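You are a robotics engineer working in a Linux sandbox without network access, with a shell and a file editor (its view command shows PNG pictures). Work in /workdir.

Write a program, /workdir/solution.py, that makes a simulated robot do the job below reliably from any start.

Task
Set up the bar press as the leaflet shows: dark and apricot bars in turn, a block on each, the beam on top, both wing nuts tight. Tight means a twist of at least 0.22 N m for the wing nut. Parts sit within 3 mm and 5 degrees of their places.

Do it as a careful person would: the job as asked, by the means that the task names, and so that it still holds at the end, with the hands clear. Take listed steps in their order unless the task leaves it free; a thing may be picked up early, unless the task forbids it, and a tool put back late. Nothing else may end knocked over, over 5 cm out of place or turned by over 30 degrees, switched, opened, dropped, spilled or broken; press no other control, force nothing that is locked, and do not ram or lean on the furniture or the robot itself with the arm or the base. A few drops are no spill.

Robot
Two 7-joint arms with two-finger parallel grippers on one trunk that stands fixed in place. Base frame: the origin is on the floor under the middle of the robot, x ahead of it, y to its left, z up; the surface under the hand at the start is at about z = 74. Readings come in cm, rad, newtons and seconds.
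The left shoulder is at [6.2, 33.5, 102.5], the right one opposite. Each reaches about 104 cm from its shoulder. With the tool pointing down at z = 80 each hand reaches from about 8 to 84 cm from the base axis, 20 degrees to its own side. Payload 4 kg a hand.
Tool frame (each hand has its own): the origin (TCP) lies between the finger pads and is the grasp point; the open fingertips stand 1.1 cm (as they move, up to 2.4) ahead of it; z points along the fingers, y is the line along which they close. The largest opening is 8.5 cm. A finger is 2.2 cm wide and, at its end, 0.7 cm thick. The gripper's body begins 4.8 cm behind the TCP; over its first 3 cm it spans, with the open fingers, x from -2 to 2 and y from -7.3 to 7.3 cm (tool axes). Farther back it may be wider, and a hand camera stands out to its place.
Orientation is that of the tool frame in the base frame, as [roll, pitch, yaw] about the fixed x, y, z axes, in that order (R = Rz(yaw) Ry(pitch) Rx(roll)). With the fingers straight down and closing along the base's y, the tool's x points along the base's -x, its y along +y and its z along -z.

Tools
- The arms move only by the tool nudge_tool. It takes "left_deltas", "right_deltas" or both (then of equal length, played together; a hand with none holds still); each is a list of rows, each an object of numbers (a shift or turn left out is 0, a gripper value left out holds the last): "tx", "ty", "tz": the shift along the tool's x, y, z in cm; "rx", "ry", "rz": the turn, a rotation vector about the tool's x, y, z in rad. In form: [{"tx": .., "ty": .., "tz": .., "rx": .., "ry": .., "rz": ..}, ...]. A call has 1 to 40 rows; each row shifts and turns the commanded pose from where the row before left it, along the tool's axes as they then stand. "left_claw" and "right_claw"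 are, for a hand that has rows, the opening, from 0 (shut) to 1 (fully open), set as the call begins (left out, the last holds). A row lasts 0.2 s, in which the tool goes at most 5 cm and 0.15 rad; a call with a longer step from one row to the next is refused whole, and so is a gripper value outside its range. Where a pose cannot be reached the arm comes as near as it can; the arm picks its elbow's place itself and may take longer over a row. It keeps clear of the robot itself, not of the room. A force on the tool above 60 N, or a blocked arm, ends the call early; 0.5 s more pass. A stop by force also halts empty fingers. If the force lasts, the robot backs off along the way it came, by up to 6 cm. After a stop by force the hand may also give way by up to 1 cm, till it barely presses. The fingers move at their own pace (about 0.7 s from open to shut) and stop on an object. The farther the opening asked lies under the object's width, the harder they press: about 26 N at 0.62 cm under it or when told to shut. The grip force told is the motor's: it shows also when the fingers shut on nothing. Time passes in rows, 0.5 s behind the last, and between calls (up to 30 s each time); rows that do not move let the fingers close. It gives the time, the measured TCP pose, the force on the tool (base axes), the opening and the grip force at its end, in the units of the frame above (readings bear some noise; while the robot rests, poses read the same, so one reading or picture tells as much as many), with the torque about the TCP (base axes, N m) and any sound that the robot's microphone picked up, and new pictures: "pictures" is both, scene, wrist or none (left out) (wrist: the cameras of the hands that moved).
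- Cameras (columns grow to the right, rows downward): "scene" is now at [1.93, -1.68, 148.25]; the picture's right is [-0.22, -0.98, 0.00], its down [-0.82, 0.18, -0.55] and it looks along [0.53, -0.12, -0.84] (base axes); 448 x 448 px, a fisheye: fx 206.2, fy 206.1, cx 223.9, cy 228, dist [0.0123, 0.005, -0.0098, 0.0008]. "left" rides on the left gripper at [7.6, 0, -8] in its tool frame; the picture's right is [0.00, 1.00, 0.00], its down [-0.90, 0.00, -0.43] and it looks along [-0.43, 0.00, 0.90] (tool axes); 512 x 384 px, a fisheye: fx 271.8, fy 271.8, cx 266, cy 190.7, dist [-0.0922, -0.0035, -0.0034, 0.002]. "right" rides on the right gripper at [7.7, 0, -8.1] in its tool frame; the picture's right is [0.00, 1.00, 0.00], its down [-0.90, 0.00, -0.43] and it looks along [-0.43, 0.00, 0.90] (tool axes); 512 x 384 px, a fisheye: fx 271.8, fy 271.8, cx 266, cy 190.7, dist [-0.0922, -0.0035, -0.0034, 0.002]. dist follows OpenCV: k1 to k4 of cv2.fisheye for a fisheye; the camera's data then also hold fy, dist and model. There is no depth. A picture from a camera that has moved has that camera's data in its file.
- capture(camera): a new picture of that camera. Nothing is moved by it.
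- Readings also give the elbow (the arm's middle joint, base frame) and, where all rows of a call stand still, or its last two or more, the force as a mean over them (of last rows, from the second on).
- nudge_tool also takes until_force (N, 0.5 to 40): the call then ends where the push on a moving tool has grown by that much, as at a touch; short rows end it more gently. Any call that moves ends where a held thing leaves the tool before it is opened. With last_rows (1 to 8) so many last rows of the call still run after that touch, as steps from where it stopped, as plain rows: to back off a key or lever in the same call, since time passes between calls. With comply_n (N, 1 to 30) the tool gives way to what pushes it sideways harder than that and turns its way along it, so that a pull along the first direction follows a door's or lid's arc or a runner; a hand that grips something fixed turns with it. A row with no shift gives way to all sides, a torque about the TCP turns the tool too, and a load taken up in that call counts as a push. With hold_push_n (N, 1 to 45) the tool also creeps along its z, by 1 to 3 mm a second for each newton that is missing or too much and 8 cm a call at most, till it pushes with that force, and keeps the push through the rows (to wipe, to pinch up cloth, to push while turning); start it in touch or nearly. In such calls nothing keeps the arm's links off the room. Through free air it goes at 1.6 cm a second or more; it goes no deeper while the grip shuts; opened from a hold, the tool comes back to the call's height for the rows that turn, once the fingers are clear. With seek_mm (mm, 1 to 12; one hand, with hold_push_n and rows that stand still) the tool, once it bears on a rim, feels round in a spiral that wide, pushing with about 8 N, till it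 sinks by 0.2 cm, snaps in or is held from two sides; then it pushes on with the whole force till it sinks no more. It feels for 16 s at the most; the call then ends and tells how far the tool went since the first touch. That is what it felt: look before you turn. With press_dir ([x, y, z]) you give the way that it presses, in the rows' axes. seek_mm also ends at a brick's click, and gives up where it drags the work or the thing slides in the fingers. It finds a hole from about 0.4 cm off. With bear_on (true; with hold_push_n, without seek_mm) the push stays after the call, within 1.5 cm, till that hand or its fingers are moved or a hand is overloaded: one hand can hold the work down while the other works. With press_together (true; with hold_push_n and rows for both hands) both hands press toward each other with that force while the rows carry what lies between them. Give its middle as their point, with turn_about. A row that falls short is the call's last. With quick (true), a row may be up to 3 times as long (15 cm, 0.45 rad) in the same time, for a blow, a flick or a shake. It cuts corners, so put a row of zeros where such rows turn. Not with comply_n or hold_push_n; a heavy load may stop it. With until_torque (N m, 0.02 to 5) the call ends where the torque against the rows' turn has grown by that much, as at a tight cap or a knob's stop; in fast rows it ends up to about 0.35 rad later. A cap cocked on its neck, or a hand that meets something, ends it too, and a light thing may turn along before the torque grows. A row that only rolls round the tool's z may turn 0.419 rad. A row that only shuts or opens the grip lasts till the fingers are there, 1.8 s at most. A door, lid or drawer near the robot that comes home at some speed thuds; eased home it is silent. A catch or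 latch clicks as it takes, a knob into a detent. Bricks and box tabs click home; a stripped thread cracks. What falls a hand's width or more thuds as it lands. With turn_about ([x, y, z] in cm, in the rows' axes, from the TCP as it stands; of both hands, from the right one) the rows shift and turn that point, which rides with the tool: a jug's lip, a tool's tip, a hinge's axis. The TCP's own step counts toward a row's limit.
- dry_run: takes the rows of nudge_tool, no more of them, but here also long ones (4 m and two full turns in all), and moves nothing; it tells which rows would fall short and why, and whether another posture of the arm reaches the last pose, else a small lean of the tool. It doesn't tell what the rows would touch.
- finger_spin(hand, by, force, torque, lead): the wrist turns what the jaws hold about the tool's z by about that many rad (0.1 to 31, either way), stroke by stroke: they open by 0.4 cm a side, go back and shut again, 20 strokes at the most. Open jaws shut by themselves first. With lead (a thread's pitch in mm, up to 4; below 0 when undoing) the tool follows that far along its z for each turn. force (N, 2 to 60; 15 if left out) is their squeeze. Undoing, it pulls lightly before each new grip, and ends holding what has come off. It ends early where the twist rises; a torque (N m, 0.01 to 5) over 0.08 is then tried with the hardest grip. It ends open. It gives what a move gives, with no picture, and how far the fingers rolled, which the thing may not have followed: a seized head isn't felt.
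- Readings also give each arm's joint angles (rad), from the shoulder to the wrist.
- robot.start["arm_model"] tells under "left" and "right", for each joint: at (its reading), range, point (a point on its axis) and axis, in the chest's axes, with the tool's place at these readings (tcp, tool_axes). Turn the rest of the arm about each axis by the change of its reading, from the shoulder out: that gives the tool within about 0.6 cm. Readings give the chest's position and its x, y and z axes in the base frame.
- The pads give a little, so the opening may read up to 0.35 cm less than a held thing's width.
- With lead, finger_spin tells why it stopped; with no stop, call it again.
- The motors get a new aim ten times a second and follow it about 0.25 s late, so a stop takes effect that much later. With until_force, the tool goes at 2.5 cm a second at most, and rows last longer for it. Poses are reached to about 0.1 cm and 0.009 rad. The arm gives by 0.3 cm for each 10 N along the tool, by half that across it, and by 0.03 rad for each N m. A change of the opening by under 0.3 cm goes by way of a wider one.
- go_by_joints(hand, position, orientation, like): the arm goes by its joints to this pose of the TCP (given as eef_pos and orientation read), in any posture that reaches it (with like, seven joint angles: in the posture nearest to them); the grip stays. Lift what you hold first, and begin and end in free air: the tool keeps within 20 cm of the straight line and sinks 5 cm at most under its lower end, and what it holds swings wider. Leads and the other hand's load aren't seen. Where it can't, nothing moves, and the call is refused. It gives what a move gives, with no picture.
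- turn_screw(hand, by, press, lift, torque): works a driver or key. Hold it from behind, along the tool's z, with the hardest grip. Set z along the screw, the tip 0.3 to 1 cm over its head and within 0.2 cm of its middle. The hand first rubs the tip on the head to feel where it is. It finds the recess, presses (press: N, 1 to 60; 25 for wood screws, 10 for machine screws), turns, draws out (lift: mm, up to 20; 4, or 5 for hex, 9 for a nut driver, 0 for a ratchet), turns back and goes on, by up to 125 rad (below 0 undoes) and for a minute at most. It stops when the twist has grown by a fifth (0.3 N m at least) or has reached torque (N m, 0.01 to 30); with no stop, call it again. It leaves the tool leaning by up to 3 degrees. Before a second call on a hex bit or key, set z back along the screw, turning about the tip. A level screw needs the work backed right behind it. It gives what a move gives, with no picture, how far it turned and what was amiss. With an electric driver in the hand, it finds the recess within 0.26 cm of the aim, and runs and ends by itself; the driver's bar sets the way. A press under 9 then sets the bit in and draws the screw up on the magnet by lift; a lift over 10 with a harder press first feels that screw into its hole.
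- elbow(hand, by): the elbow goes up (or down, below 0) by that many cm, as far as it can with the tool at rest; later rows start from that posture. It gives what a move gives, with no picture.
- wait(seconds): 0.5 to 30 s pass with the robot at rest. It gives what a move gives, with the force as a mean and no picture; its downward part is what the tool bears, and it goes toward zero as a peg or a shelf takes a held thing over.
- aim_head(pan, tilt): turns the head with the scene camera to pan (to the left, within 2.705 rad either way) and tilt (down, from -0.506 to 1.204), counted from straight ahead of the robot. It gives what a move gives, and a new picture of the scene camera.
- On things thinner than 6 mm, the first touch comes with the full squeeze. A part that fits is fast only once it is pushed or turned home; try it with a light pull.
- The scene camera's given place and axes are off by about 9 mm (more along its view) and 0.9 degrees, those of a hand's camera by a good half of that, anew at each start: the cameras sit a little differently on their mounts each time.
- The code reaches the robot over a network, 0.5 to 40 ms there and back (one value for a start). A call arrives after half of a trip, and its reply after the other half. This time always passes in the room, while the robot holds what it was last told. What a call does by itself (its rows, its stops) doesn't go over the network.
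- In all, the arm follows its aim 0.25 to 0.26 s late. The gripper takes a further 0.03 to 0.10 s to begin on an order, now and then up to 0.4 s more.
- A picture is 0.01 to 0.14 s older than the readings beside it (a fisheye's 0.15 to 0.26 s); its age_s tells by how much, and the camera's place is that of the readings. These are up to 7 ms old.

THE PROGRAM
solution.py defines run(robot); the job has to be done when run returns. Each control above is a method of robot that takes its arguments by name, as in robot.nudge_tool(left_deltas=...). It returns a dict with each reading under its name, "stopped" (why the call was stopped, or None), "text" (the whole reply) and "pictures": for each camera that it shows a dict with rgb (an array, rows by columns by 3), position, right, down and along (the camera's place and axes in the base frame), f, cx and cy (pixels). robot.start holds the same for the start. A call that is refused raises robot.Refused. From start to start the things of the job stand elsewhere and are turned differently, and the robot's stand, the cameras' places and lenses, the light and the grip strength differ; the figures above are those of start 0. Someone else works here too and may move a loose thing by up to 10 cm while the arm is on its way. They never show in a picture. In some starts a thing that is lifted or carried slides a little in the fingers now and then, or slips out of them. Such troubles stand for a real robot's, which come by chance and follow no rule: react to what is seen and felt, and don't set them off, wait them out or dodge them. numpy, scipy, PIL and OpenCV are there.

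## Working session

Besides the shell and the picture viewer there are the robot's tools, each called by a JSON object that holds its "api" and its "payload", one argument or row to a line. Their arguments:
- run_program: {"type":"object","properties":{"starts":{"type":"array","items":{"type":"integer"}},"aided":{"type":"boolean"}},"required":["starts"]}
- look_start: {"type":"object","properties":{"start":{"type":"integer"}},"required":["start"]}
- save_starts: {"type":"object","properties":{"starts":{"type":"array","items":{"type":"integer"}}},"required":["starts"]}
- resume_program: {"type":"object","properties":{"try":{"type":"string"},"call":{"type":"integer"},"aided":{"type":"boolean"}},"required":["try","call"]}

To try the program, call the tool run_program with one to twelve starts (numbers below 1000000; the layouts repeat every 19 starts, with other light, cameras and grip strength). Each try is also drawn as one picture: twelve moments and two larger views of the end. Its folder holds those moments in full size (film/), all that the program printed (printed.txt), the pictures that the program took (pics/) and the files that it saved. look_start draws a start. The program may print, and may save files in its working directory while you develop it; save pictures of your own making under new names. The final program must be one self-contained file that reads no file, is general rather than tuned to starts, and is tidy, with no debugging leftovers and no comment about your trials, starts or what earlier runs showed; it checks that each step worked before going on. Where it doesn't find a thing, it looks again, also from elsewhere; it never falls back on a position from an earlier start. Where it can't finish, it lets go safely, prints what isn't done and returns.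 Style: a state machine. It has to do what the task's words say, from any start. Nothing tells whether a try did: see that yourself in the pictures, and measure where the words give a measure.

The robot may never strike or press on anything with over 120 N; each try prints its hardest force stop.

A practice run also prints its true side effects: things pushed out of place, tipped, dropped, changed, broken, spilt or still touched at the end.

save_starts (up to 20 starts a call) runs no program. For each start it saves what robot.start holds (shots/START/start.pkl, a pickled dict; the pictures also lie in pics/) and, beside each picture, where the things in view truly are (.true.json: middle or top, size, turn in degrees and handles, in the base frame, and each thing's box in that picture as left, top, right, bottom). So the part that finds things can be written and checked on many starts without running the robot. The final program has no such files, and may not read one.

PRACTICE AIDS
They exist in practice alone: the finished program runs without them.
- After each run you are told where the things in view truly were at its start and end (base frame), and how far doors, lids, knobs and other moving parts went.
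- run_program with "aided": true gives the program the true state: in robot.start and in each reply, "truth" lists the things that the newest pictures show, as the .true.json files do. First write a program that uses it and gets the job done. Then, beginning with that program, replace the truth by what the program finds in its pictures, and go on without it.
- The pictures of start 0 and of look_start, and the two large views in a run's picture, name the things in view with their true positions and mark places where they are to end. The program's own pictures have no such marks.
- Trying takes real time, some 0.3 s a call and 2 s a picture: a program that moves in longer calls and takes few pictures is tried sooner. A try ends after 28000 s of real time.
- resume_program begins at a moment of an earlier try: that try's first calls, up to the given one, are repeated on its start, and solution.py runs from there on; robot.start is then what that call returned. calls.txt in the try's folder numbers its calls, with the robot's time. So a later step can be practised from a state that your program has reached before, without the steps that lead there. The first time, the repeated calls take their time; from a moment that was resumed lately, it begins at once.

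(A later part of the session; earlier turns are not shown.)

{"api": "run_program", "payload": {
  "starts": [124,125,126,127,128,129,130,131,132,133,134,135]
}}

```text
start 124: the program ran to its end; ended at 1494 s after 839 calls; force stops 0; side effects: none; picture: runs/044_start124/film.png
truly, at the start (base frame, cm): press base middle [46.8, 5.5, 80.7], turned -89.0 degrees; side wall middle [50.9, 30.6, 78.1], turned -89.0 degrees; side wall middle [55.7, 30.7, 78.1], turned -89.0 degrees; cross plate middle [30.5, 27.7, 77.6], turned -89.0 degrees; cross plate middle [33.9, 27.8, 77.6], turned -89.0 degrees; cross plate middle [37.3, 27.8, 77.6], turned -89.0 degrees; cross plate middle [40.7, 27.9, 77.6], turned -89.0 degrees; cross plate middle [44.1, 28.0, 77.6], turned -89.0 degrees; dark bar middle [64.1, -16.0, 75.5], turned -151.0 degrees; press block middle [37.7, -12.6, 77.2], turned 93.0 degrees; apricot bar middle [54.0, -24.6, 76.8], turned -89.0 degrees; press block middle [42.7, -21.8, 77.2], turned -125.0 degrees; dark bar middle [61.3, 10.9, 76.1], turned -83.0 degrees; press block middle [29.6, -26.9, 77.2], turned 84.0 degrees; apricot bar middle [51.8, -39.0, 75.8], turned 33.0 degrees; press block middle [41.7, -31.1, 77.2], turned -89.0 degrees
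truly, at the end (base frame, cm): press base middle [46.9, 5.5, 80.7], turned -89.0 degrees; side wall middle [42.4, 5.4, 79.0], turned 91.0 degrees; side wall middle [51.4, 5.6, 79.0], turned -89.0 degrees; cross plate middle [46.8, 12.7, 79.6], turned 1.0 degrees; cross plate middle [47.1, -1.6, 79.6], turned 1.0 degrees; cross plate middle [47.0, 2.0, 79.6], turned 1.0 degrees; cross plate middle [46.8, 9.1, 79.6], turned 1.0 degrees; cross plate middle [47.0, 5.5, 79.6], turned 1.0 degrees; press block middle [46.9, 10.9, 81.6], turned 91.0 degrees; press block middle [47.0, 7.3, 81.6], turned -89.0 degrees; press block middle [47.1, 0.1, 81.6], turned 92.0 degrees; press block middle [47.1, 3.7, 81.6], turned 91.0 degrees; press beam middle [46.9, 5.5, 84.2], turned -89.0 degrees; wing nut middle [47.1, -5.3, 86.2], turned 56.0 degrees; wing nut middle [46.7, 16.3, 86.2], turned -22.0 degrees; plate holder middle [37.3, 27.8, 76.1], turned -89.0 degrees
Setback in align: the right arm was stopped in row 8 (right hand): the held thing left the tool; the commanded pose is now the measured one.
A wing nut is tight at 0.45 N m.
A wing nut is tight at 0.42 N m.
The press is set up and both wing nuts are tight.

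start 125: the program ran to its end; ended at 1434 s after 822 calls; force stops 0; side effects: none; picture: runs/044_start125/film.png
truly, at the start (base frame, cm): press base middle [63.1, 0.3, 80.7], turned 89.0 degrees; side wall middle [66.5, 26.6, 78.1], turned -89.0 degrees; side wall middle [71.3, 26.6, 78.1], turned -89.0 degrees; cross plate middle [46.1, 23.9, 77.6], turned -89.0 degrees; cross plate middle [49.5, 23.9, 77.6], turned -89.0 degrees; cross plate middle [52.9, 24.0, 77.6], turned -89.0 degrees; cross plate middle [56.3, 24.0, 77.6], turned -89.0 degrees; cross plate middle [59.7, 24.0, 77.6], turned -89.0 degrees; dark bar middle [45.7, -21.9, 76.4], turned -68.0 degrees; press block middle [63.5, -43.5, 76.6], turned 39.0 degrees; apricot bar middle [55.9, -45.2, 75.0], turned 2.0 degrees; press block middle [42.2, -11.6, 77.2], turned -32.0 degrees; dark bar middle [75.0, -6.7, 76.4], turned -156.0 degrees; press block middle [49.2, -44.2, 75.8], turned -96.0 degrees; apricot bar middle [80.3, -23.7, 75.0], turned 68.0 degrees; press block middle [42.4, -30.8, 77.2], turned 92.0 degrees
truly, at the end (base frame, cm): press base middle [63.1, 0.3, 80.7], turned 89.0 degrees; side wall middle [58.6, 0.4, 79.0], turned 89.0 degrees; side wall middle [67.6, 0.2, 79.0], turned -91.0 degrees; cross plate middle [63.0, -6.8, 79.6], turned 179.0 degrees; cross plate middle [63.2, 0.3, 79.6], turned -1.0 degrees; cross plate middle [63.3, 7.5, 79.6], turned 179.0 degrees; cross plate middle [63.3, 3.9, 79.6], turned -1.0 degrees; press block middle [63.1, -1.4, 81.6], turned 89.0 degrees; press block middle [62.9, -5.0, 81.6], turned -91.0 degrees; press block middle [63.3, 5.6, 81.6], turned -91.0 degrees; press block middle [63.1,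 2.0, 81.6], turned 89.0 degrees; press beam middle [63.1, 0.3, 84.2], turned 89.0 degrees; wing nut middle [62.9, -10.5, 86.2], turned 128.0 degrees; wing nut middle [63.4, 11.1, 86.2], turned 91.0 degrees; plate holder middle [52.6, 24.0, 76.1], turned -90.0 degrees; wall holder middle [68.9, 26.6, 76.2], turned -89.0 degrees
Setback in pick: the plate has slipped out of the fingers.
Setback in align: the left arm was stopped in row 8 (left hand): the held thing left the tool; the commanded pose is now the measured one.
A wing nut is tight at 0.42 N m.
A wing nut is tight at 0.36 N m.
The press is set up and both wing nuts are tight.

start 126: the program ran to its end; ended at 1492 s after 854 calls; force stops 0; side effects: none; picture: runs/044_start126/film.png
truly, at the start (base frame, cm): press base middle [51.3, 6.4, 80.6], turned 6.0 degrees; side wall middle [51.4, 26.0, 78.1], turned -90.0 degrees; side wall middle [56.2, 26.0, 78.1], turned -90.0 degrees; cross plate middle [31.0, 23.5, 77.6], turned -90.0 degrees; cross plate middle [34.4, 23.5, 77.6], turned -90.0 degrees; cross plate middle [37.8, 23.5, 77.6], turned -90.0 degrees; cross plate middle [41.2, 23.5, 77.6], turned -90.0 degrees; cross plate middle [44.6, 23.5, 77.6], turned -90.0 degrees; dark bar middle [49.7, -42.9, 75.0], turned 88.0 degrees; press block middle [41.4, -44.9, 75.8], turned 91.0 degrees; apricot bar middle [52.2, -21.4, 76.8], turned 141.0 degrees; press block middle [63.8, -29.1, 75.8], turned 172.0 degrees; dark bar middle [59.3, -10.6, 76.4], turned -92.0 degrees; press block middle [41.4, -17.5, 77.2], turned -116.0 degrees; apricot bar middle [50.4, -7.7, 76.4], turned 4.0 degrees; press block middle [29.0, -29.8, 77.2], turned -159.0 degrees
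truly, at the end (base frame, cm): press base middle [51.4, 4.4, 80.6], turned -5.0 degrees; side wall middle [51.8, 8.9, 78.9], turned -5.0 degrees; side wall middle [51.0, -0.1, 78.9], turned 175.0 degrees; cross plate middle [44.3, 5.0, 79.6], turned -95.0 degrees; cross plate middle [58.6, 3.9, 79.4], turned -95.0 degrees; cross plate middle [47.9, 4.7, 79.5], turned -95.0 degrees; cross plate middle [55.0, 4.2, 79.5], turned -95.0 degrees; cross plate middle [51.5, 4.4, 79.5], turned -95.0 degrees; press block middle [49.7, 4.6, 81.5], turned 175.0 degrees; press block middle [56.7, 4.0, 81.4], turned 175.0 degrees; dark bar middle [56.9, 4.1, 78.6], turned 175.0 degrees; press block middle [53.3, 4.2, 81.5], turned 176.0 degrees; press block middle [46.2, 4.9, 81.5], turned 175.0 degrees; press beam middle [51.4, 4.4, 84.1], turned 175.0 degrees; wing nut middle [40.7, 5.3, 86.2], turned -144.0 degrees; wing nut middle [62.2, 3.5, 85.9], turned 87.0 degrees
A wing nut is tight at 0.35 N m.
Setback in start_nut: the base is not where it was.
Setback in examine: there is no way to take the nut.
Setback in examine: there is no way to take the nut.
A wing nut is tight at 0.37 N m.
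The press is set up and both wing nuts are tight.

start 127: the program ran to its end; ended at 1593 s after 914 calls; force stops 0; side effects: none; picture: runs/044_start127/film.png
truly, at the start (base frame, cm): press base middle [56.8, 1.0, 80.7], turned -90.0 degrees; side wall middle [61.4, 26.0, 78.1], turned -90.0 degrees; side wall middle [66.2, 26.0, 78.1], turned -90.0 degrees; cross plate middle [41.0, 23.5, 77.6], turned -90.0 degrees; cross plate middle [44.4, 23.5, 77.6], turned -90.0 degrees; cross plate middle [47.8, 23.5, 77.6], turned -90.0 degrees; cross plate middle [51.2, 23.5, 77.6], turned -90.0 degrees; cross plate middle [54.6, 23.5, 77.6], turned -90.0 degrees; dark bar middle [74.8, -28.6, 75.0], turned 68.0 degrees; press block middle [51.8, -23.4, 77.2], turned -141.0 degrees; apricot bar middle [62.7, -26.1, 76.8], turned -113.0 degrees; press block middle [40.6, -17.4, 77.2], turned 163.0 degrees; dark bar middle [50.9, -33.5, 76.4], turned -113.0 degrees; press block middle [40.2, -32.7, 77.2], turned 77.0 degrees; apricot bar middle [67.3, -43.2, 75.9], turned -160.0 degrees; press block middle [54.1, -43.7, 75.8], turned -99.0 degrees
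truly, at the end (base frame, cm): press base middle [56.8, 1.0, 80.7], turned -90.0 degrees; side wall middle [61.3, 1.0, 79.0], turned -90.0 degrees; side wall middle [52.3, 1.0, 79.0], turned 90.0 degrees; cross plate middle [56.8, 8.2, 79.6], turned -180.0 degrees; cross plate middle [56.7, -2.6, 79.6], turned -180.0 degrees; cross plate middle [56.8, 4.6, 79.6], turned 0.0 degrees; cross plate middle [56.8, 1.0, 79.6], turned 0.0 degrees; cross plate middle [56.8, -6.2, 79.6], turned -180.0 degrees; press block middle [56.8, 6.3, 81.6], turned -90.0 degrees; press block middle [56.8, -0.8, 81.6], turned -90.0 degrees; press block middle [56.7, -4.4, 81.6], turned 90.0 degrees; press block middle [56.7, 2.8, 81.6], turned -90.0 degrees; press beam middle [56.8, 0.9, 84.2], turned -90.0 degrees; wing nut middle [56.7, 11.8, 86.2], turned -94.0 degrees; wing nut middle [56.8, -9.8, 86.2], turned -33.0 degrees; plate holder middle [47.7, 23.5, 76.1], turned -90.0 degrees
Setback in align: the left arm was stopped in row 6 (left hand): the held thing left the tool; the commanded pose is now the measured one.
Setback in align: the left arm was stopped in row 7 (left hand): the held thing left the tool; the commanded pose is now the measured one.
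Setback in insert: the block met the press too early.
A wing nut is tight at 0.36 N m.
A wing nut is tight at 0.49 N m.
The press is set up and both wing nuts are tight.

start 128: the program ran to its end; ended at 1381 s after 787 calls; force stops 0; side effects: none; picture: runs/044_start128/film.png
truly, at the start (base frame, cm): press base middle [51.8, -9.0, 80.7], turned -90.0 degrees; side wall middle [56.4, 16.0, 78.1], turned -90.0 degrees; side wall middle [61.2, 16.0, 78.1], turned -90.0 degrees; cross plate middle [36.0, 13.5, 77.6], turned -90.0 degrees; cross plate middle [39.4, 13.5, 77.6], turned -90.0 degrees; cross plate middle [42.8, 13.5, 77.6], turned -90.0 degrees; cross plate middle [46.2, 13.5, 77.6], turned -90.0 degrees; cross plate middle [49.6, 13.5, 77.6], turned -90.0 degrees; dark bar middle [47.1, -37.9, 76.4], turned 12.0 degrees; press block middle [31.7, -27.7, 77.2], turned -44.0 degrees; apricot bar middle [58.3, -39.3, 76.8], turned -90.0 degrees; press block middle [69.7, -37.7, 75.8], turned -129.0 degrees; dark bar middle [63.0, -4.9, 76.4], turned -9.0 degrees; press block middle [37.6, -42.6, 77.2], turned -166.0 degrees; apricot bar middle [54.2, -53.2, 75.0], turned 95.0 degrees; press block middle [42.5, -57.0, 75.4], turned -94.0 degrees
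truly, at the end (base frame, cm): press base middle [51.7, -8.9, 80.7], turned -90.0 degrees; side wall middle [47.2, -8.9, 79.0], turned 90.0 degrees; side wall middle [56.2, -8.9, 79.0], turned -90.0 degrees; cross plate middle [51.7, -16.1, 79.6], turned -179.0 degrees; cross plate middle [51.7, -1.7, 79.6], turned -179.0 degrees; cross plate middle [51.8, -5.3, 79.6], turned -180.0 degrees; cross plate middle [51.8, -8.9, 79.6], turned 0.0 degrees; cross plate middle [51.8, -12.5, 79.6], turned 0.0 degrees; press block middle [51.8, -10.7, 81.6], turned 90.0 degrees; press block middle [51.8, -3.6, 81.6], turned -90.0 degrees; press block middle [51.8, -7.2, 81.6], turned -90.0 degrees; press block middle [51.8, -14.3, 81.6], turned 90.0 degrees; press beam middle [51.7, -8.9, 84.2], turned 90.0 degrees; wing nut middle [51.8, -19.7, 86.2], turned -62.0 degrees; oblong platter middle [58.3, -36.5, 75.9], turned -90.0 degrees; plate holder middle [42.9, 13.5, 76.1], turned -90.0 degrees
A wing nut is tight at 0.41 N m.
A wing nut is tight at 0.34 N m.
The press is set up and both wing nuts are tight.

start 129: the program ran to its end; ended at 1241 s after 723 calls; force stops 0; side effects: none; picture: runs/044_start129/film.png
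truly, at the start (base frame, cm): press base middle [46.8, -4.0, 80.7], turned -90.0 degrees; side wall middle [51.4, 21.0, 78.1], turned -90.0 degrees; side wall middle [56.2, 21.0, 78.1], turned -90.0 degrees; cross plate middle [31.0, 18.5, 77.6], turned -90.0 degrees; cross plate middle [34.4, 18.5, 77.6], turned -90.0 degrees; cross plate middle [37.8, 18.5, 77.6], turned -90.0 degrees; cross plate middle [41.2, 18.5, 77.6], turned -90.0 degrees; cross plate middle [44.6, 18.5, 77.6], turned -90.0 degrees; dark bar middle [56.9, -1.7, 76.4], turned 176.0 degrees; press block middle [42.9, -23.6, 77.2], turned 15.0 degrees; apricot bar middle [58.1, -15.1, 76.4], turned 27.0 degrees; press block middle [27.9, -41.2, 77.2], turned -144.0 degrees; dark bar middle [42.8, -44.1, 76.4], turned 140.0 degrees; press block middle [40.8, -34.5, 77.2], turned -90.0 degrees; apricot bar middle [63.7, -33.7, 75.7], turned 75.0 degrees; press block middle [26.0, -13.3, 77.2], turned 11.0 degrees
truly, at the end (base frame, cm): press base middle [46.6, -4.0, 80.7], turned -91.0 degrees; side wall middle [51.1, -4.0, 79.0], turned -91.0 degrees; side wall middle [42.1, -3.9, 79.0], turned 89.0 degrees; cross plate middle [46.5, -11.1, 79.6], turned 179.0 degrees; cross plate middle [46.7, 3.3, 79.6], turned -1.0 degrees; cross plate middle [46.6, -7.5, 79.6], turned 179.0 degrees; cross plate middle [46.6, -0.3, 79.6], turned 179.0 degrees; cross plate middle [46.6, -3.9, 79.6], turned 179.0 degrees; press block middle [46.8, 1.5, 81.6], turned 89.0 degrees; press block middle [46.6, -9.3, 81.6], turned -91.0 degrees; press block middle [46.7, -2.1, 81.6], turned -91.0 degrees; press block middle [46.6, -5.7, 81.6], turned 89.0 degrees; press beam middle [46.6, -4.0, 84.2],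 turned -91.0 degrees; wing nut middle [46.5, -14.8, 86.2], turned 59.0 degrees; wing nut middle [46.7, 6.8, 86.2], turned 74.0 degrees; oblong platter middle [53.3, -31.5, 75.9], turned -90.0 degrees
A wing nut is tight at 0.44 N m.
A wing nut is tight at 0.38 N m.
The press is set up and both wing nuts are tight.

start 130: the program ran to its end; ended at 1244 s after 718 calls; force stops 0; side effects: none; picture: runs/044_start130/film.png
truly, at the start (base frame, cm): press base middle [46.8, 6.0, 80.7], turned -90.0 degrees; side wall middle [51.4, 31.0, 78.1], turned -90.0 degrees; side wall middle [56.2, 31.0, 78.1], turned -90.0 degrees; cross plate middle [31.0, 28.5, 77.6], turned -90.0 degrees; cross plate middle [34.4, 28.5, 77.6], turned -90.0 degrees; cross plate middle [37.8, 28.5, 77.6], turned -90.0 degrees; cross plate middle [41.2, 28.5, 77.6], turned -90.0 degrees; cross plate middle [44.6, 28.5, 77.6], turned -90.0 degrees; dark bar middle [59.9, 12.2, 76.4], turned 131.0 degrees; press block middle [40.8, -12.5, 77.2], turned -90.0 degrees; apricot bar middle [58.3, 2.3, 76.4], turned 177.0 degrees; press block middle [40.8, -18.5, 77.2], turned -90.0 degrees; dark bar middle [64.3, -24.3, 75.0], turned 33.0 degrees; press block middle [40.8, -24.5, 77.2], turned -90.0 degrees; apricot bar middle [34.0, -39.7, 75.0], turned 85.0 degrees; press block middle [26.5, -13.3, 77.2], turned -15.0 degrees
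truly, at the end (base frame, cm): press base middle [46.8, 6.1, 80.7], turned -90.0 degrees; side wall middle [42.3, 6.2, 79.0], turned 90.0 degrees; side wall middle [51.3, 6.1, 79.0], turned -90.0 degrees; cross plate middle [46.8, -1.0, 79.6], turned 180.0 degrees; cross plate middle [46.9, 13.3, 79.6], turned 0.0 degrees; cross plate middle [46.8, 2.5, 79.6], turned 0.0 degrees; cross plate middle [46.8, 9.7, 79.6], turned 0.0 degrees; cross plate middle [46.9, 6.1, 79.6], turned 0.0 degrees; press block middle [47.0, 11.4, 81.6], turned 90.0 degrees; press block middle [46.8, 7.8, 81.6], turned -90.0 degrees; press block middle [46.9, 4.4, 81.6], turned -90.0 degrees; press block middle [46.9, 0.8, 81.6], turned -90.0 degrees; press beam middle [46.8, 6.1, 84.2], turned -90.0 degrees; wing nut middle [46.8, -4.7, 86.2], turned -113.0 degrees; plate holder middle [37.8, 28.5, 76.1], turned -90.0 degrees; wall holder middle [53.8, 31.0, 76.2], turned -90.0 degrees
A wing nut is tight at 0.44 N m.
A wing nut is tight at 0.34 N m.
The press is set up and both wing nuts are tight.

start 131: the program ran to its end; ended at 1399 s after 827 calls; force stops 0; side effects: none; picture: runs/044_start131/film.png
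truly, at the start (base frame, cm): press base middle [46.8, 2.1, 80.7], turned -89.0 degrees; side wall middle [51.2, 27.1, 78.1], turned -89.0 degrees; side wall middle [56.0, 27.2, 78.1], turned -89.0 degrees; cross plate middle [30.8, 24.4, 77.6], turned -89.0 degrees; cross plate middle [34.2, 24.5, 77.6], turned -89.0 degrees; cross plate middle [37.6, 24.5, 77.6], turned -89.0 degrees; cross plate middle [41.0, 24.5, 77.6], turned -89.0 degrees; cross plate middle [44.4, 24.6, 77.6], turned -89.0 degrees; dark bar middle [38.4, -42.1, 75.8], turned -63.0 degrees; press block middle [47.5, -44.3, 75.8], turned 19.0 degrees; apricot bar middle [29.8, -17.1, 76.4], turned -158.0 degrees; press block middle [59.8, -8.0, 77.2], turned -98.0 degrees; dark bar middle [64.3, -27.6, 75.0], turned 149.0 degrees; press block middle [42.0, -16.4, 77.2], turned 156.0 degrees; apricot bar middle [51.6, -26.6, 76.8], turned -16.0 degrees; press block middle [37.7, -31.3, 77.2], turned -95.0 degrees
truly, at the end (base frame, cm): press base middle [46.7, 2.7, 80.7], turned -92.0 degrees; side wall middle [42.2, 2.8, 79.0], turned 88.0 degrees; side wall middle [51.2, 2.5, 79.0], turned -92.0 degrees; cross plate middle [46.6, -4.5, 79.6], turned 178.0 degrees; cross plate middle [46.9, 9.9, 79.6], turned -2.0 degrees; cross plate middle [46.7, -0.9, 79.6], turned -2.0 degrees; cross plate middle [46.9, 6.3, 79.6], turned -2.0 degrees; cross plate middle [46.8, 2.7, 79.6], turned -2.0 degrees; press block middle [46.7, 0.9, 81.6], turned 89.0 degrees; press block middle [47.0, 8.1, 81.6], turned -92.0 degrees; press block middle [46.8, 4.5, 81.6], turned -92.0 degrees; press block middle [46.6, -2.8, 81.6], turned -91.0 degrees; press beam middle [46.7, 2.6, 84.2], turned -92.0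 degrees; wing nut middle [47.1, 13.5, 86.2], turned -129.0 degrees; wing nut middle [46.4, -8.1, 86.2], turned -122.0 degrees; plate holder middle [37.6, 24.5, 76.1], turned -90.0 degrees
Setback in insert: the plate met the press too early.
Setback in insert: the dark bar seems to have shifted in the fingers.
A wing nut is tight at 0.40 N m.
A wing nut is tight at 0.36 N m.
The press is set up and both wing nuts are tight.

start 132: the program ran to its end; ended at 1376 s after 783 calls; force stops 0; side effects: none; picture: runs/044_start132/film.png
truly, at the start (base frame, cm): press base middle [56.8, -4.0, 80.7], turned -90.0 degrees; side wall middle [61.4, 21.0, 78.1], turned -90.0 degrees; side wall middle [66.2, 21.0, 78.1], turned -90.0 degrees; cross plate middle [41.0, 18.5, 77.6], turned -90.0 degrees; cross plate middle [44.4, 18.5, 77.6], turned -90.0 degrees; cross plate middle [47.8, 18.5, 77.6], turned -90.0 degrees; cross plate middle [51.2, 18.5, 77.6], turned -90.0 degrees; cross plate middle [54.6, 18.5, 77.6], turned -90.0 degrees; dark bar middle [51.2, -48.0, 75.8], turned -123.0 degrees; press block middle [44.1, -31.7, 77.2], turned -26.0 degrees; apricot bar middle [40.5, -41.9, 76.4], turned -119.0 degrees; press block middle [37.3, -6.3, 77.2], turned 166.0 degrees; dark bar middle [66.1, -29.1, 76.8], turned -18.0 degrees; press block middle [68.7, -48.4, 75.8], turned 98.0 degrees; apricot bar middle [70.2, -15.2, 76.4], turned -158.0 degrees; press block middle [74.5, -31.8, 75.8], turned -74.0 degrees
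truly, at the end (base frame, cm): press base middle [56.8, -4.0, 80.7], turned -90.0 degrees; side wall middle [61.3, -4.0, 79.0], turned -90.0 degrees; side wall middle [52.3, -4.0, 79.0], turned 90.0 degrees; cross plate middle [56.8, -11.2, 79.6], turned -180.0 degrees; cross plate middle [56.8, -7.5, 79.6], turned -180.0 degrees; cross plate middle [56.8, -4.0, 79.6], turned 0.0 degrees; cross plate middle [56.8, 3.2, 79.6], turned 0.0 degrees; cross plate middle [56.8, -0.4, 79.6], turned 0.0 degrees; press block middle [56.7, -9.3, 81.6], turned 90.0 degrees; press block middle [56.7, -2.1, 81.6], turned -90.0 degrees; press block middle [56.9, 1.4, 81.6], turned 90.0 degrees; press block middle [56.7, -5.8, 81.6], turned -90.0 degrees; press beam middle [56.7, -4.0, 84.2], turned -90.0 degrees; wing nut middle [56.7, -14.8, 86.2], turned -37.0 degrees; wing nut middle [56.8, 6.8, 86.2], turned 92.0 degrees; plate holder middle [47.7, 18.5, 76.1], turned -90.0 degrees
Setback in pick: the nut is not where it was.
A wing nut is tight at 0.38 N m.
A wing nut is tight at 0.34 N m.
The press is set up and both wing nuts are tight.

start 133: the program ran to its end; ended at 1436 s after 807 calls; force stops 0; side effects: none; picture: runs/044_start133/film.png
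truly, at the start (base frame, cm): press base middle [61.8, -4.7, 80.6], turned -180.0 degrees; side wall middle [63.5, 20.7, 78.1], turned -92.0 degrees; side wall middle [68.3, 20.6, 78.1], turned -92.0 degrees; cross plate middle [43.0, 19.0, 77.6], turned -92.0 degrees; cross plate middle [46.4, 18.8, 77.6], turned -92.0 degrees; cross plate middle [49.8, 18.7, 77.6], turned -92.0 degrees; cross plate middle [53.2, 18.6, 77.6], turned -92.0 degrees; cross plate middle [56.6, 18.5, 77.6], turned -92.0 degrees; dark bar middle [48.9, -32.6, 76.4], turned -176.0 degrees; press block middle [55.7, -51.4, 75.6], turned 81.0 degrees; apricot bar middle [62.2, -38.8, 76.8], turned 17.0 degrees; press block middle [36.5, -9.5, 77.2], turned -180.0 degrees; dark bar middle [43.7, -21.8, 76.4], turned 96.0 degrees; press block middle [35.6, -23.1, 77.2], turned 178.0 degrees; apricot bar middle [73.4, -40.7, 75.7], turned 80.0 degrees; press block middle [40.4, -41.7, 77.2], turned 134.0 degrees
truly, at the end (base frame, cm): press base middle [61.9, -5.0, 80.6], turned 179.0 degrees; side wall middle [61.8, -9.5, 78.9], turned 179.0 degrees; side wall middle [61.9, -0.5, 78.9], turned -1.0 degrees; cross plate middle [69.0, -5.1, 79.4], turned -91.0 degrees; cross plate middle [61.9, -5.0, 79.5], turned -91.0 degrees; cross plate middle [65.5, -5.0, 79.5], turned -91.0 degrees; cross plate middle [58.3, -5.0, 79.5], turned -91.0 degrees; cross plate middle [54.7, -4.9, 79.6], turned -91.0 degrees; press block middle [56.6, -4.8, 81.5], turned -1.0 degrees; press block middle [67.3, -5.0, 81.4], turned 179.0 degrees; press block middle [60.1, -4.9, 81.5], turned 179.0 degrees; press block middle [63.8, -4.9, 81.5], turned 179.0 degrees; press beam middle [61.9, -5.0, 84.1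], turned -1.0 degrees; wing nut middle [72.7, -5.1, 86.0], turned -90.0 degrees; wing nut middle [51.1, -4.8, 86.2], turned -114.0 degrees; plate holder middle [49.4, 18.7, 76.1], turned -92.0 degrees
Setback in align: the left arm was stopped in row 7 (left hand): the held thing left the tool; the commanded pose is now the measured one.
Setback in pick: the block has slipped out of the fingers.
A wing nut is tight at 0.39 N m.
A wing nut is tight at 0.35 N m.
The press is set up and both wing nuts are tight.

start 134: the program ran to its end; ended at 1263 s after 731 calls; force stops 0; side effects: none; picture: runs/044_start134/film.png
truly, at the start (base frame, cm): press base middle [68.2, -7.4, 80.7], turned 114.0 degrees; side wall middle [67.5, 17.0, 78.1], turned -90.0 degrees; side wall middle [72.3, 17.0, 78.1], turned -90.0 degrees; cross plate middle [47.1, 14.5, 77.6], turned -90.0 degrees; cross plate middle [50.5, 14.5, 77.6], turned -90.0 degrees; cross plate middle [53.9, 14.5, 77.6], turned -90.0 degrees; cross plate middle [57.3, 14.5, 77.6], turned -90.0 degrees; cross plate middle [60.7, 14.5, 77.6], turned -90.0 degrees; dark bar middle [42.4, -29.4, 76.4], turned -167.0 degrees; press block middle [43.1, -2.6, 77.2], turned 26.0 degrees; apricot bar middle [79.3, -42.8, 75.0], turned 16.0 degrees; press block middle [46.2, -47.2, 77.2], turned -174.0 degrees; dark bar middle [54.1, -25.3, 76.4], turned 78.0 degrees; press block middle [60.5, -53.5, 75.8], turned 72.0 degrees; apricot bar middle [68.2, -32.4, 76.8], turned 58.0 degrees; press block middle [41.0, -41.8, 77.2], turned 173.0 degrees
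truly, at the end (base frame, cm): press base middle [68.1, -7.4, 80.7], turned 115.0 degrees; side wall middle [64.0, -9.3, 79.0], turned 114.0 degrees; side wall middle [72.2, -5.5, 79.0], turned -66.0 degrees; cross plate middle [66.7, -4.1, 79.6], turned 25.0 degrees; cross plate middle [69.6, -10.7, 79.6], turned 25.0 degrees; cross plate middle [68.2, -7.4, 79.6], turned 25.0 degrees; cross plate middle [71.1, -14.0, 79.6], turned -155.0 degrees; cross plate middle [65.2, -0.9, 79.6], turned -155.0 degrees; press block middle [67.4, -5.8, 81.6], turned 115.0 degrees; apricot bar middle [70.3, -12.3, 78.8], turned 114.0 degrees; press block middle [66.0, -2.4, 81.6], turned -65.0 degrees; dark bar middle [66.0, -2.5, 78.8], turned 114.0 degrees; press block middle [68.8, -9.1, 81.6], turned 115.0 degrees; apricot bar middle [67.4, -5.7, 78.8], turned 115.0 degrees; press block middle [70.2, -12.3, 81.6], turned -66.0 degrees; press beam middle [68.1, -7.3, 84.2], turned 114.0 degrees
A wing nut is tight at 0.40 N m.
A wing nut is tight at 0.40 N m.
The press is set up and both wing nuts are tight.

start 135: the program ran to its end; ended at 1377 s after 806 calls; force stops 0; side effects: none; picture: runs/044_start135/film.png
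truly, at the start (base frame, cm): press base middle [56.8, 11.0, 80.7], turned -90.0 degrees; side wall middle [61.4, 36.0, 78.1], turned -90.0 degrees; side wall middle [66.2, 36.0, 78.1], turned -90.0 degrees; cross plate middle [41.0, 33.5, 77.6], turned -90.0 degrees; cross plate middle [44.4, 33.5, 77.6], turned -90.0 degrees; cross plate middle [47.8, 33.5, 77.6], turned -90.0 degrees; cross plate middle [51.2, 33.5, 77.6], turned -90.0 degrees; cross plate middle [54.6, 33.5, 77.6], turned -90.0 degrees; dark bar middle [75.1, -16.5, 75.0], turned -82.0 degrees; press block middle [50.8, -7.5, 77.2], turned -90.0 degrees; apricot bar middle [63.3, -19.3, 76.8], turned -90.0 degrees; press block middle [40.7, -4.3, 77.2], turned 70.0 degrees; dark bar middle [73.0, 8.2, 75.0], turned 10.0 degrees; press block middle [35.4, -16.5, 77.2], turned 171.0 degrees; apricot bar middle [51.5, -33.2, 75.9], turned -161.0 degrees; press block middle [40.3, -27.4, 77.2], turned -54.0 degrees
truly, at the end (base frame, cm): press base middle [56.6, 11.1, 80.7], turned -90.0 degrees; side wall middle [61.1, 11.0, 79.0], turned -90.0 degrees; side wall middle [52.1, 11.0, 79.0], turned 90.0 degrees; cross plate middle [56.6, 3.9, 79.6], turned 0.0 degrees; cross plate middle [56.6, 18.2, 79.6], turned 180.0 degrees; cross plate middle [56.6, 7.5, 79.6], turned 0.0 degrees; cross plate middle [56.6, 11.0, 79.6], turned 0.0 degrees; cross plate middle [56.7, 14.6, 79.6], turned 0.0 degrees; press block middle [56.7, 16.3, 81.6], turned 90.0 degrees; press block middle [56.6, 12.8, 81.6], turned 90.0 degrees; press block middle [56.6, 9.3, 81.6], turned -90.0 degrees; press block middle [56.6, 5.6, 81.6], turned -90.0 degrees; press beam middle [56.6, 11.0, 84.2], turned -90.0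 degrees; wing nut middle [56.7, 21.9, 86.2], turned -79.0 degrees; plate holder middle [47.4, 33.5, 76.1], turned -90.0 degrees; wall holder middle [63.8, 36.0, 76.2], turned -90.0 degrees
Setback in insert: the wall does not go down into its groove.
A wing nut is tight at 0.37 N m.
A wing nut is tight at 0.35 N m.
The press is set up and both wing nuts are tight.
```

```bash
cd /workdir && ls runs/044_start126 | head -20 && ls *.py | tr '\n' ' ' && cat runs/044_start126/printed.txt && grep -n "finger_spin" runs/044_start126/calls.txt | cut -c1-300
```

```text
calls.txt
film
film.png
pics
printed.txt
solution.py
bars.py dev.py devrun.py ed.py ex1.py ex2.py ex3.py ex4.py ex5.py ex6.py ex7.py ex8.py ex9.py exnut.py lib0.py lint.py look.py m1.py m2.py m3.py m4.py m5.py m6.py meas.py solution.py t1.py t10.py t11.py t12.py t13.py t14.py t15.py t16.py t17.py t18.py t19.py t2.py t20.py t21.py t22.py t23.py t24.py t25.py t26.py t27.py t28.py t29.py t3.py t30.py t31.py t32.py t33.py t34.py t35.py t4.py t5.py t6.py t7.py t8.py t9.py tools.py A wing nut is tight at 0.35 N m.
Setback in start_nut: the base is not where it was.
Setback in examine: there is no way to take the nut.
Setback in examine: there is no way to take the nut.
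A wing nut is tight at 0.37 N m.
The press is set up and both wing nuts are tight.
```

View /workdir/runs/044_start126/film.png

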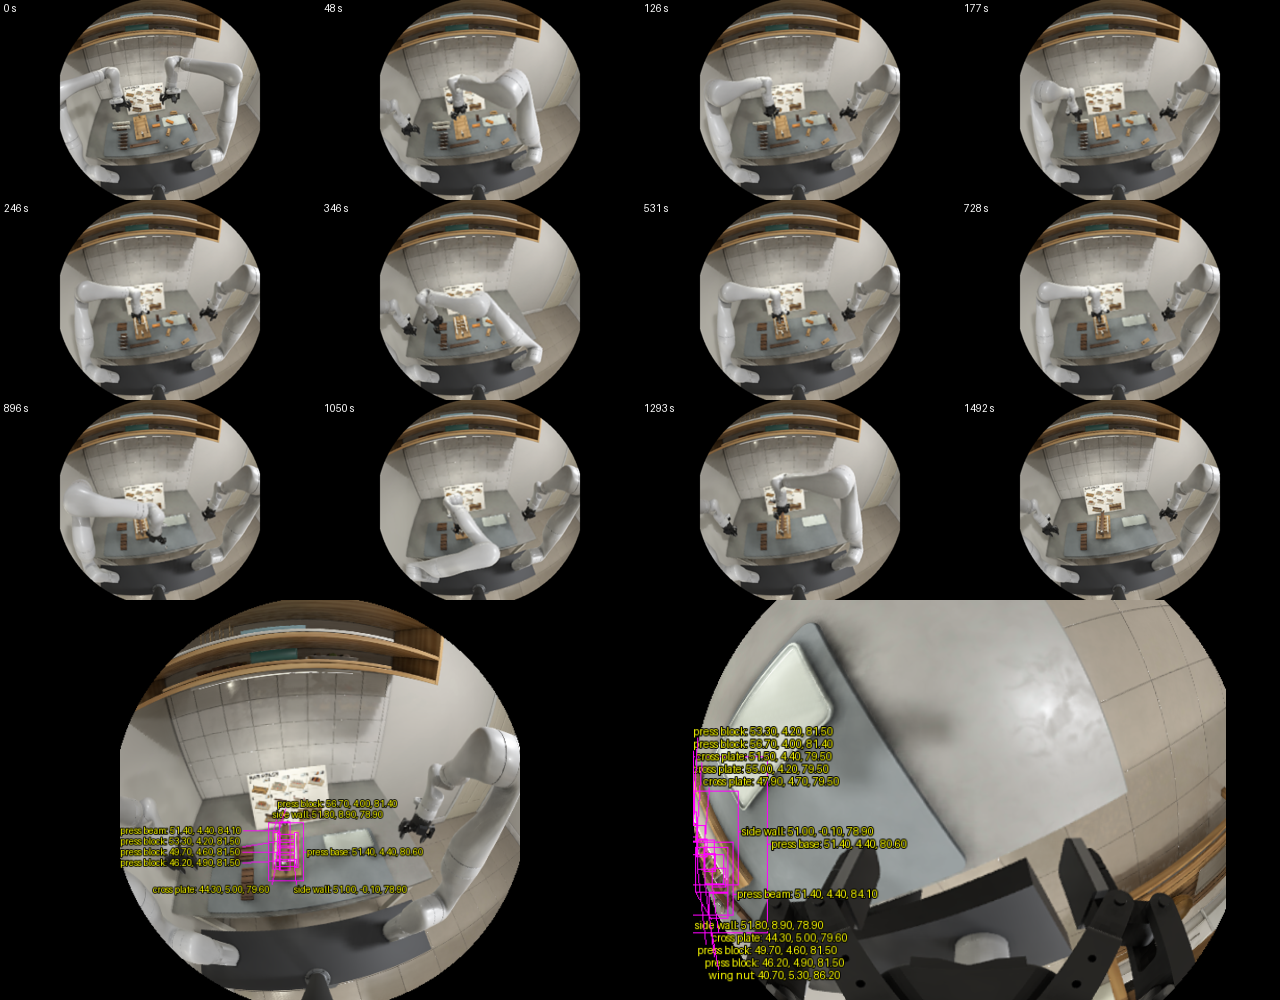

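```bash
cd /workdir && sed -n 690,856p runs/044_start126/calls.txt | cut -c1-170 | awk '{print}' | grep -v "dry_run\|capture" | head -120
```

```text
690 1158.2 s nudge_tool
691 1160.1 s nudge_tool
692 1162.5 s nudge_tool
693 1163.5 s wait
695 1166.2 s nudge_tool
696 1167.2 s wait
698 1170.2 s nudge_tool
699 1171.2 s wait
701 1172.2 s nudge_tool
702 1173.2 s wait
704 1176.1 s nudge_tool
705 1177.2 s wait
707 1179.9 s nudge_tool
708 1181.1 s elbow
709 1182.1 s wait
711 1195.0 s nudge_tool
712 1196.3 s elbow
713 1201.9 s nudge_tool
714 1205.8 s nudge_tool
715 1206.8 s wait
717 1208.5 s nudge_tool
718 1209.5 s nudge_tool
719 1211.2 s nudge_tool
720 1212.3 s nudge_tool
721 1214.2 s nudge_tool
722 1220.0 s nudge_tool
723 1221.3 s nudge_tool
724 1224.0 s nudge_tool
725 1225.0 s wait
727 1226.1 s wait
728 1227.8 s nudge_tool
729 1229.9 s elbow
730 1234.0 s nudge_tool
731 1239.7 s nudge_tool
732 1240.7 s wait
734 1244.7 s nudge_tool
735 1245.7 s wait
737 1249.6 s nudge_tool
738 1250.6 s wait
740 1255.3 s nudge_tool
741 1261.0 s nudge_tool
742 1262.0 s wait
744 1265.4 s nudge_tool
745 1266.4 s wait
747 1268.9 s nudge_tool
748 1269.9 s wait
750 1273.1 s nudge_tool
751 1274.8 s wait
752 1276.5 s nudge_tool
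753 1282.2 s nudge_tool
754 1287.9 s nudge_tool
755 1288.9 s wait
757 1292.9 s nudge_tool
758 1293.9 s wait
760 1297.8 s nudge_tool
761 1298.8 s wait
763 1303.4 s nudge_tool
764 1309.2 s nudge_tool
765 1310.2 s wait
767 1313.7 s nudge_tool
768 1314.7 s wait
770 1317.4 s nudge_tool
771 1318.4 s wait
773 1321.6 s nudge_tool
774 1323.2 s wait
775 1324.9 s nudge_tool
776 1325.7 s nudge_tool
777 1326.7 s wait
779 1330.2 s nudge_tool
780 1331.2 s wait
782 1333.7 s nudge_tool
783 1334.7 s wait
785 1337.9 s nudge_tool
786 1344.4 s nudge_tool
787 1345.7 s nudge_tool
788 1347.7 s nudge_tool
789 1348.7 s wait
791 1349.5 s nudge_tool
792 1350.4 s nudge_tool
793 1351.3 s nudge_tool
794 1352.4 s nudge_tool
795 1353.5 s nudge_tool
796 1354.7 s nudge_tool
797 1355.8 s nudge_tool
798 1357.5 s nudge_tool
799 1364.1 s nudge_tool
800 1365.4 s nudge_tool
801 1366.5 s nudge_tool
802 1370.2 s nudge_tool
803 1371.3 s nudge_tool
804 1374.2 s nudge_tool
805 1375.3 s nudge_tool
806 1378.3 s nudge_tool
807 1379.5 s nudge_tool
808 1382.3 s nudge_tool
809 1383.4 s nudge_tool
810 1386.5 s nudge_tool
811 1387.6 s nudge_tool
812 1390.4 s nudge_tool
813 1391.5 s nudge_tool
814 1394.6 s nudge_tool
815 1395.7 s nudge_tool
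816 1398.5 s nudge_tool
817 1399.6 s nudge_tool
818 1402.7 s nudge_tool
819 1403.8 s nudge_tool
820 1406.6 s nudge_tool
821 1407.7 s nudge_tool
822 1410.8 s nudge_tool
823 1411.9 s nudge_tool
824 1414.7 s nudge_tool
825 1415.9 s nudge_tool
826 1418.9 s nudge_tool
827 1420.0 s nudge_tool
828 1425.9 s nudge_tool
829 1427.0 s nudge_tool
830 1430.8 s nudge_tool
831 1431.9 s nudge_tool
832 1437.8 s nudge_tool
833 1438.9 s nudge_tool
```

```bash
cd /workdir && grep -n "def \|^class " solution.py | sed -n 150,260p
```

```text
1259:class Transfer:
1283:class Cell:
1286:    def __init__(self, robot):
1295:    def named(self, *names):
1298:    def apart_from(self, *parts):
1302:    def leaving_out(self, *parts):
1309:    def held(self, hand):
1313:    def is_free(self, hand, pose, also=()):
1316:    def underside(self, hand, pose):
1321:    def raised(self, hand, pose, floor):
1326:    def route(self, hand, goal):
1336:    def go(self, hand, route, **options):
1341:    def feel(self, hand, travel, force, step=0.4):
1345:    def lift_elbow(self, hand):
1349:    def park(self, hand):
1361:    def travel(self, hand, goal, opening=None, alone=True, slack=1.5):
1377:    def look_from(self, hand, pose, alone=True):
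1381:    def vantage(self, hand, target, distance, yaws, slants, sideways=0.0, also=()):
1390:    def nearest_hands(self, point):
1393:    def look_round(self, target, distance, hands=None, sides=THREE_SIDES):
1404:    def sweep(self):
1429:def attitude_of(thing):
1434:class Planner(Cell):
1437:    def __init__(self, robot):
1442:    def open_places(self):
1445:    def fitted(self):
1448:    def loose(self, name):
1451:    def strain(self, hand, pose):
1456:    def is_held(self, part):
1459:    def holds(self, part, choices, hands=HANDS):
1473:    def has_room(self, part, grip, giver=None):
1485:    def plan(self, part, choices, goals, purpose, giver=None, rise=3.0, drop=0.0):
1506:    def plan_fitting(self, part, giver=None):
1515:    def free_poses(self, part):
1526:    def handy_poses(self, part):
1531:    def plan_setting_down(self, part, spots, attitude, grip_set=ALL_GRIPS):
1536:    def offering(self, hand, roll, lean):
1541:    def can_offer(self, hand, tool, part):
1545:    def plan_handing_over(self, part, grip_set=ALL_GRIPS):
1559:    def plan_dragging(self, part, point, path, goal, yaws):
1570:    def plan_tipping(self, nut):
1582:    def clearing_steps(self, part):
1589:        def rooms(thing):
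1609:    def plan_clearing(self, part):
1622:    def plan_prising(self, part, spots):
1626:    def plan_unblocking(self, part):
1640:    def ways(self, part):
1660:    def make_plan(self):
1676:class Job(Planner):
1685:    def __init__(self, robot):
1692:    def patience(self):
1695:    def step(self, state):
1710:    def survey(self):
1723:    def find_one(self, name, area):
1730:    def calibrate(self):
1747:    def take_stock(self):
1758:    def is_gone(self, part):
1765:    def choose(self):
1782:    def inspect(self):
1801:    def go_for(self, part):
1819:    def can_wait(self, part):
1824:    def drag(self):
1836:    def pick(self):
1858:    def grasp(self, hand, grip, part):
1878:    def onward(self):
1881:    def has_grip(self):
1884:    def check_load(self):
1888:    def carry(self, goal):
1897:    def let_go(self, pose, gap_each_side):
1905:    def set_down(self):
1912:    def examine(self):
1937:    def hand_over(self):
1956:    def seat(self):
1964:    def tool_at(self, height, offset=np.eye(4)):
1973:    def height(self):
1977:    def move_base(self, pose):
1982:    def measure(self):
2003:    def align(self):
2008:    def enter(self):
2027:    def insert(self):
2037:    def lower(self, height):
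2040:    def lower_wall(self):
2056:    def press_home(self):
2063:        def standing():
2076:    def start_nut(self):
2091:    def is_threaded(self):
2097:    def twist(self):
2102:    def tighten(self):
2126:    def leave_nut(self, height):
2139:    def back_away(self, hand):
2149:    def recover(self):
2174:    def sight_base(self, views):
2183:    def resight(self):
2188:    def restock(self):
2195:    def search_centre(self):
2204:    def bar_in_mould(self, name):
2210:    def search(self):
2234:    def reach_seat(self):
2245:    def give_up(self):
2259:    def finish(self):
2263:    def report(self):
2271:def run(robot):
```

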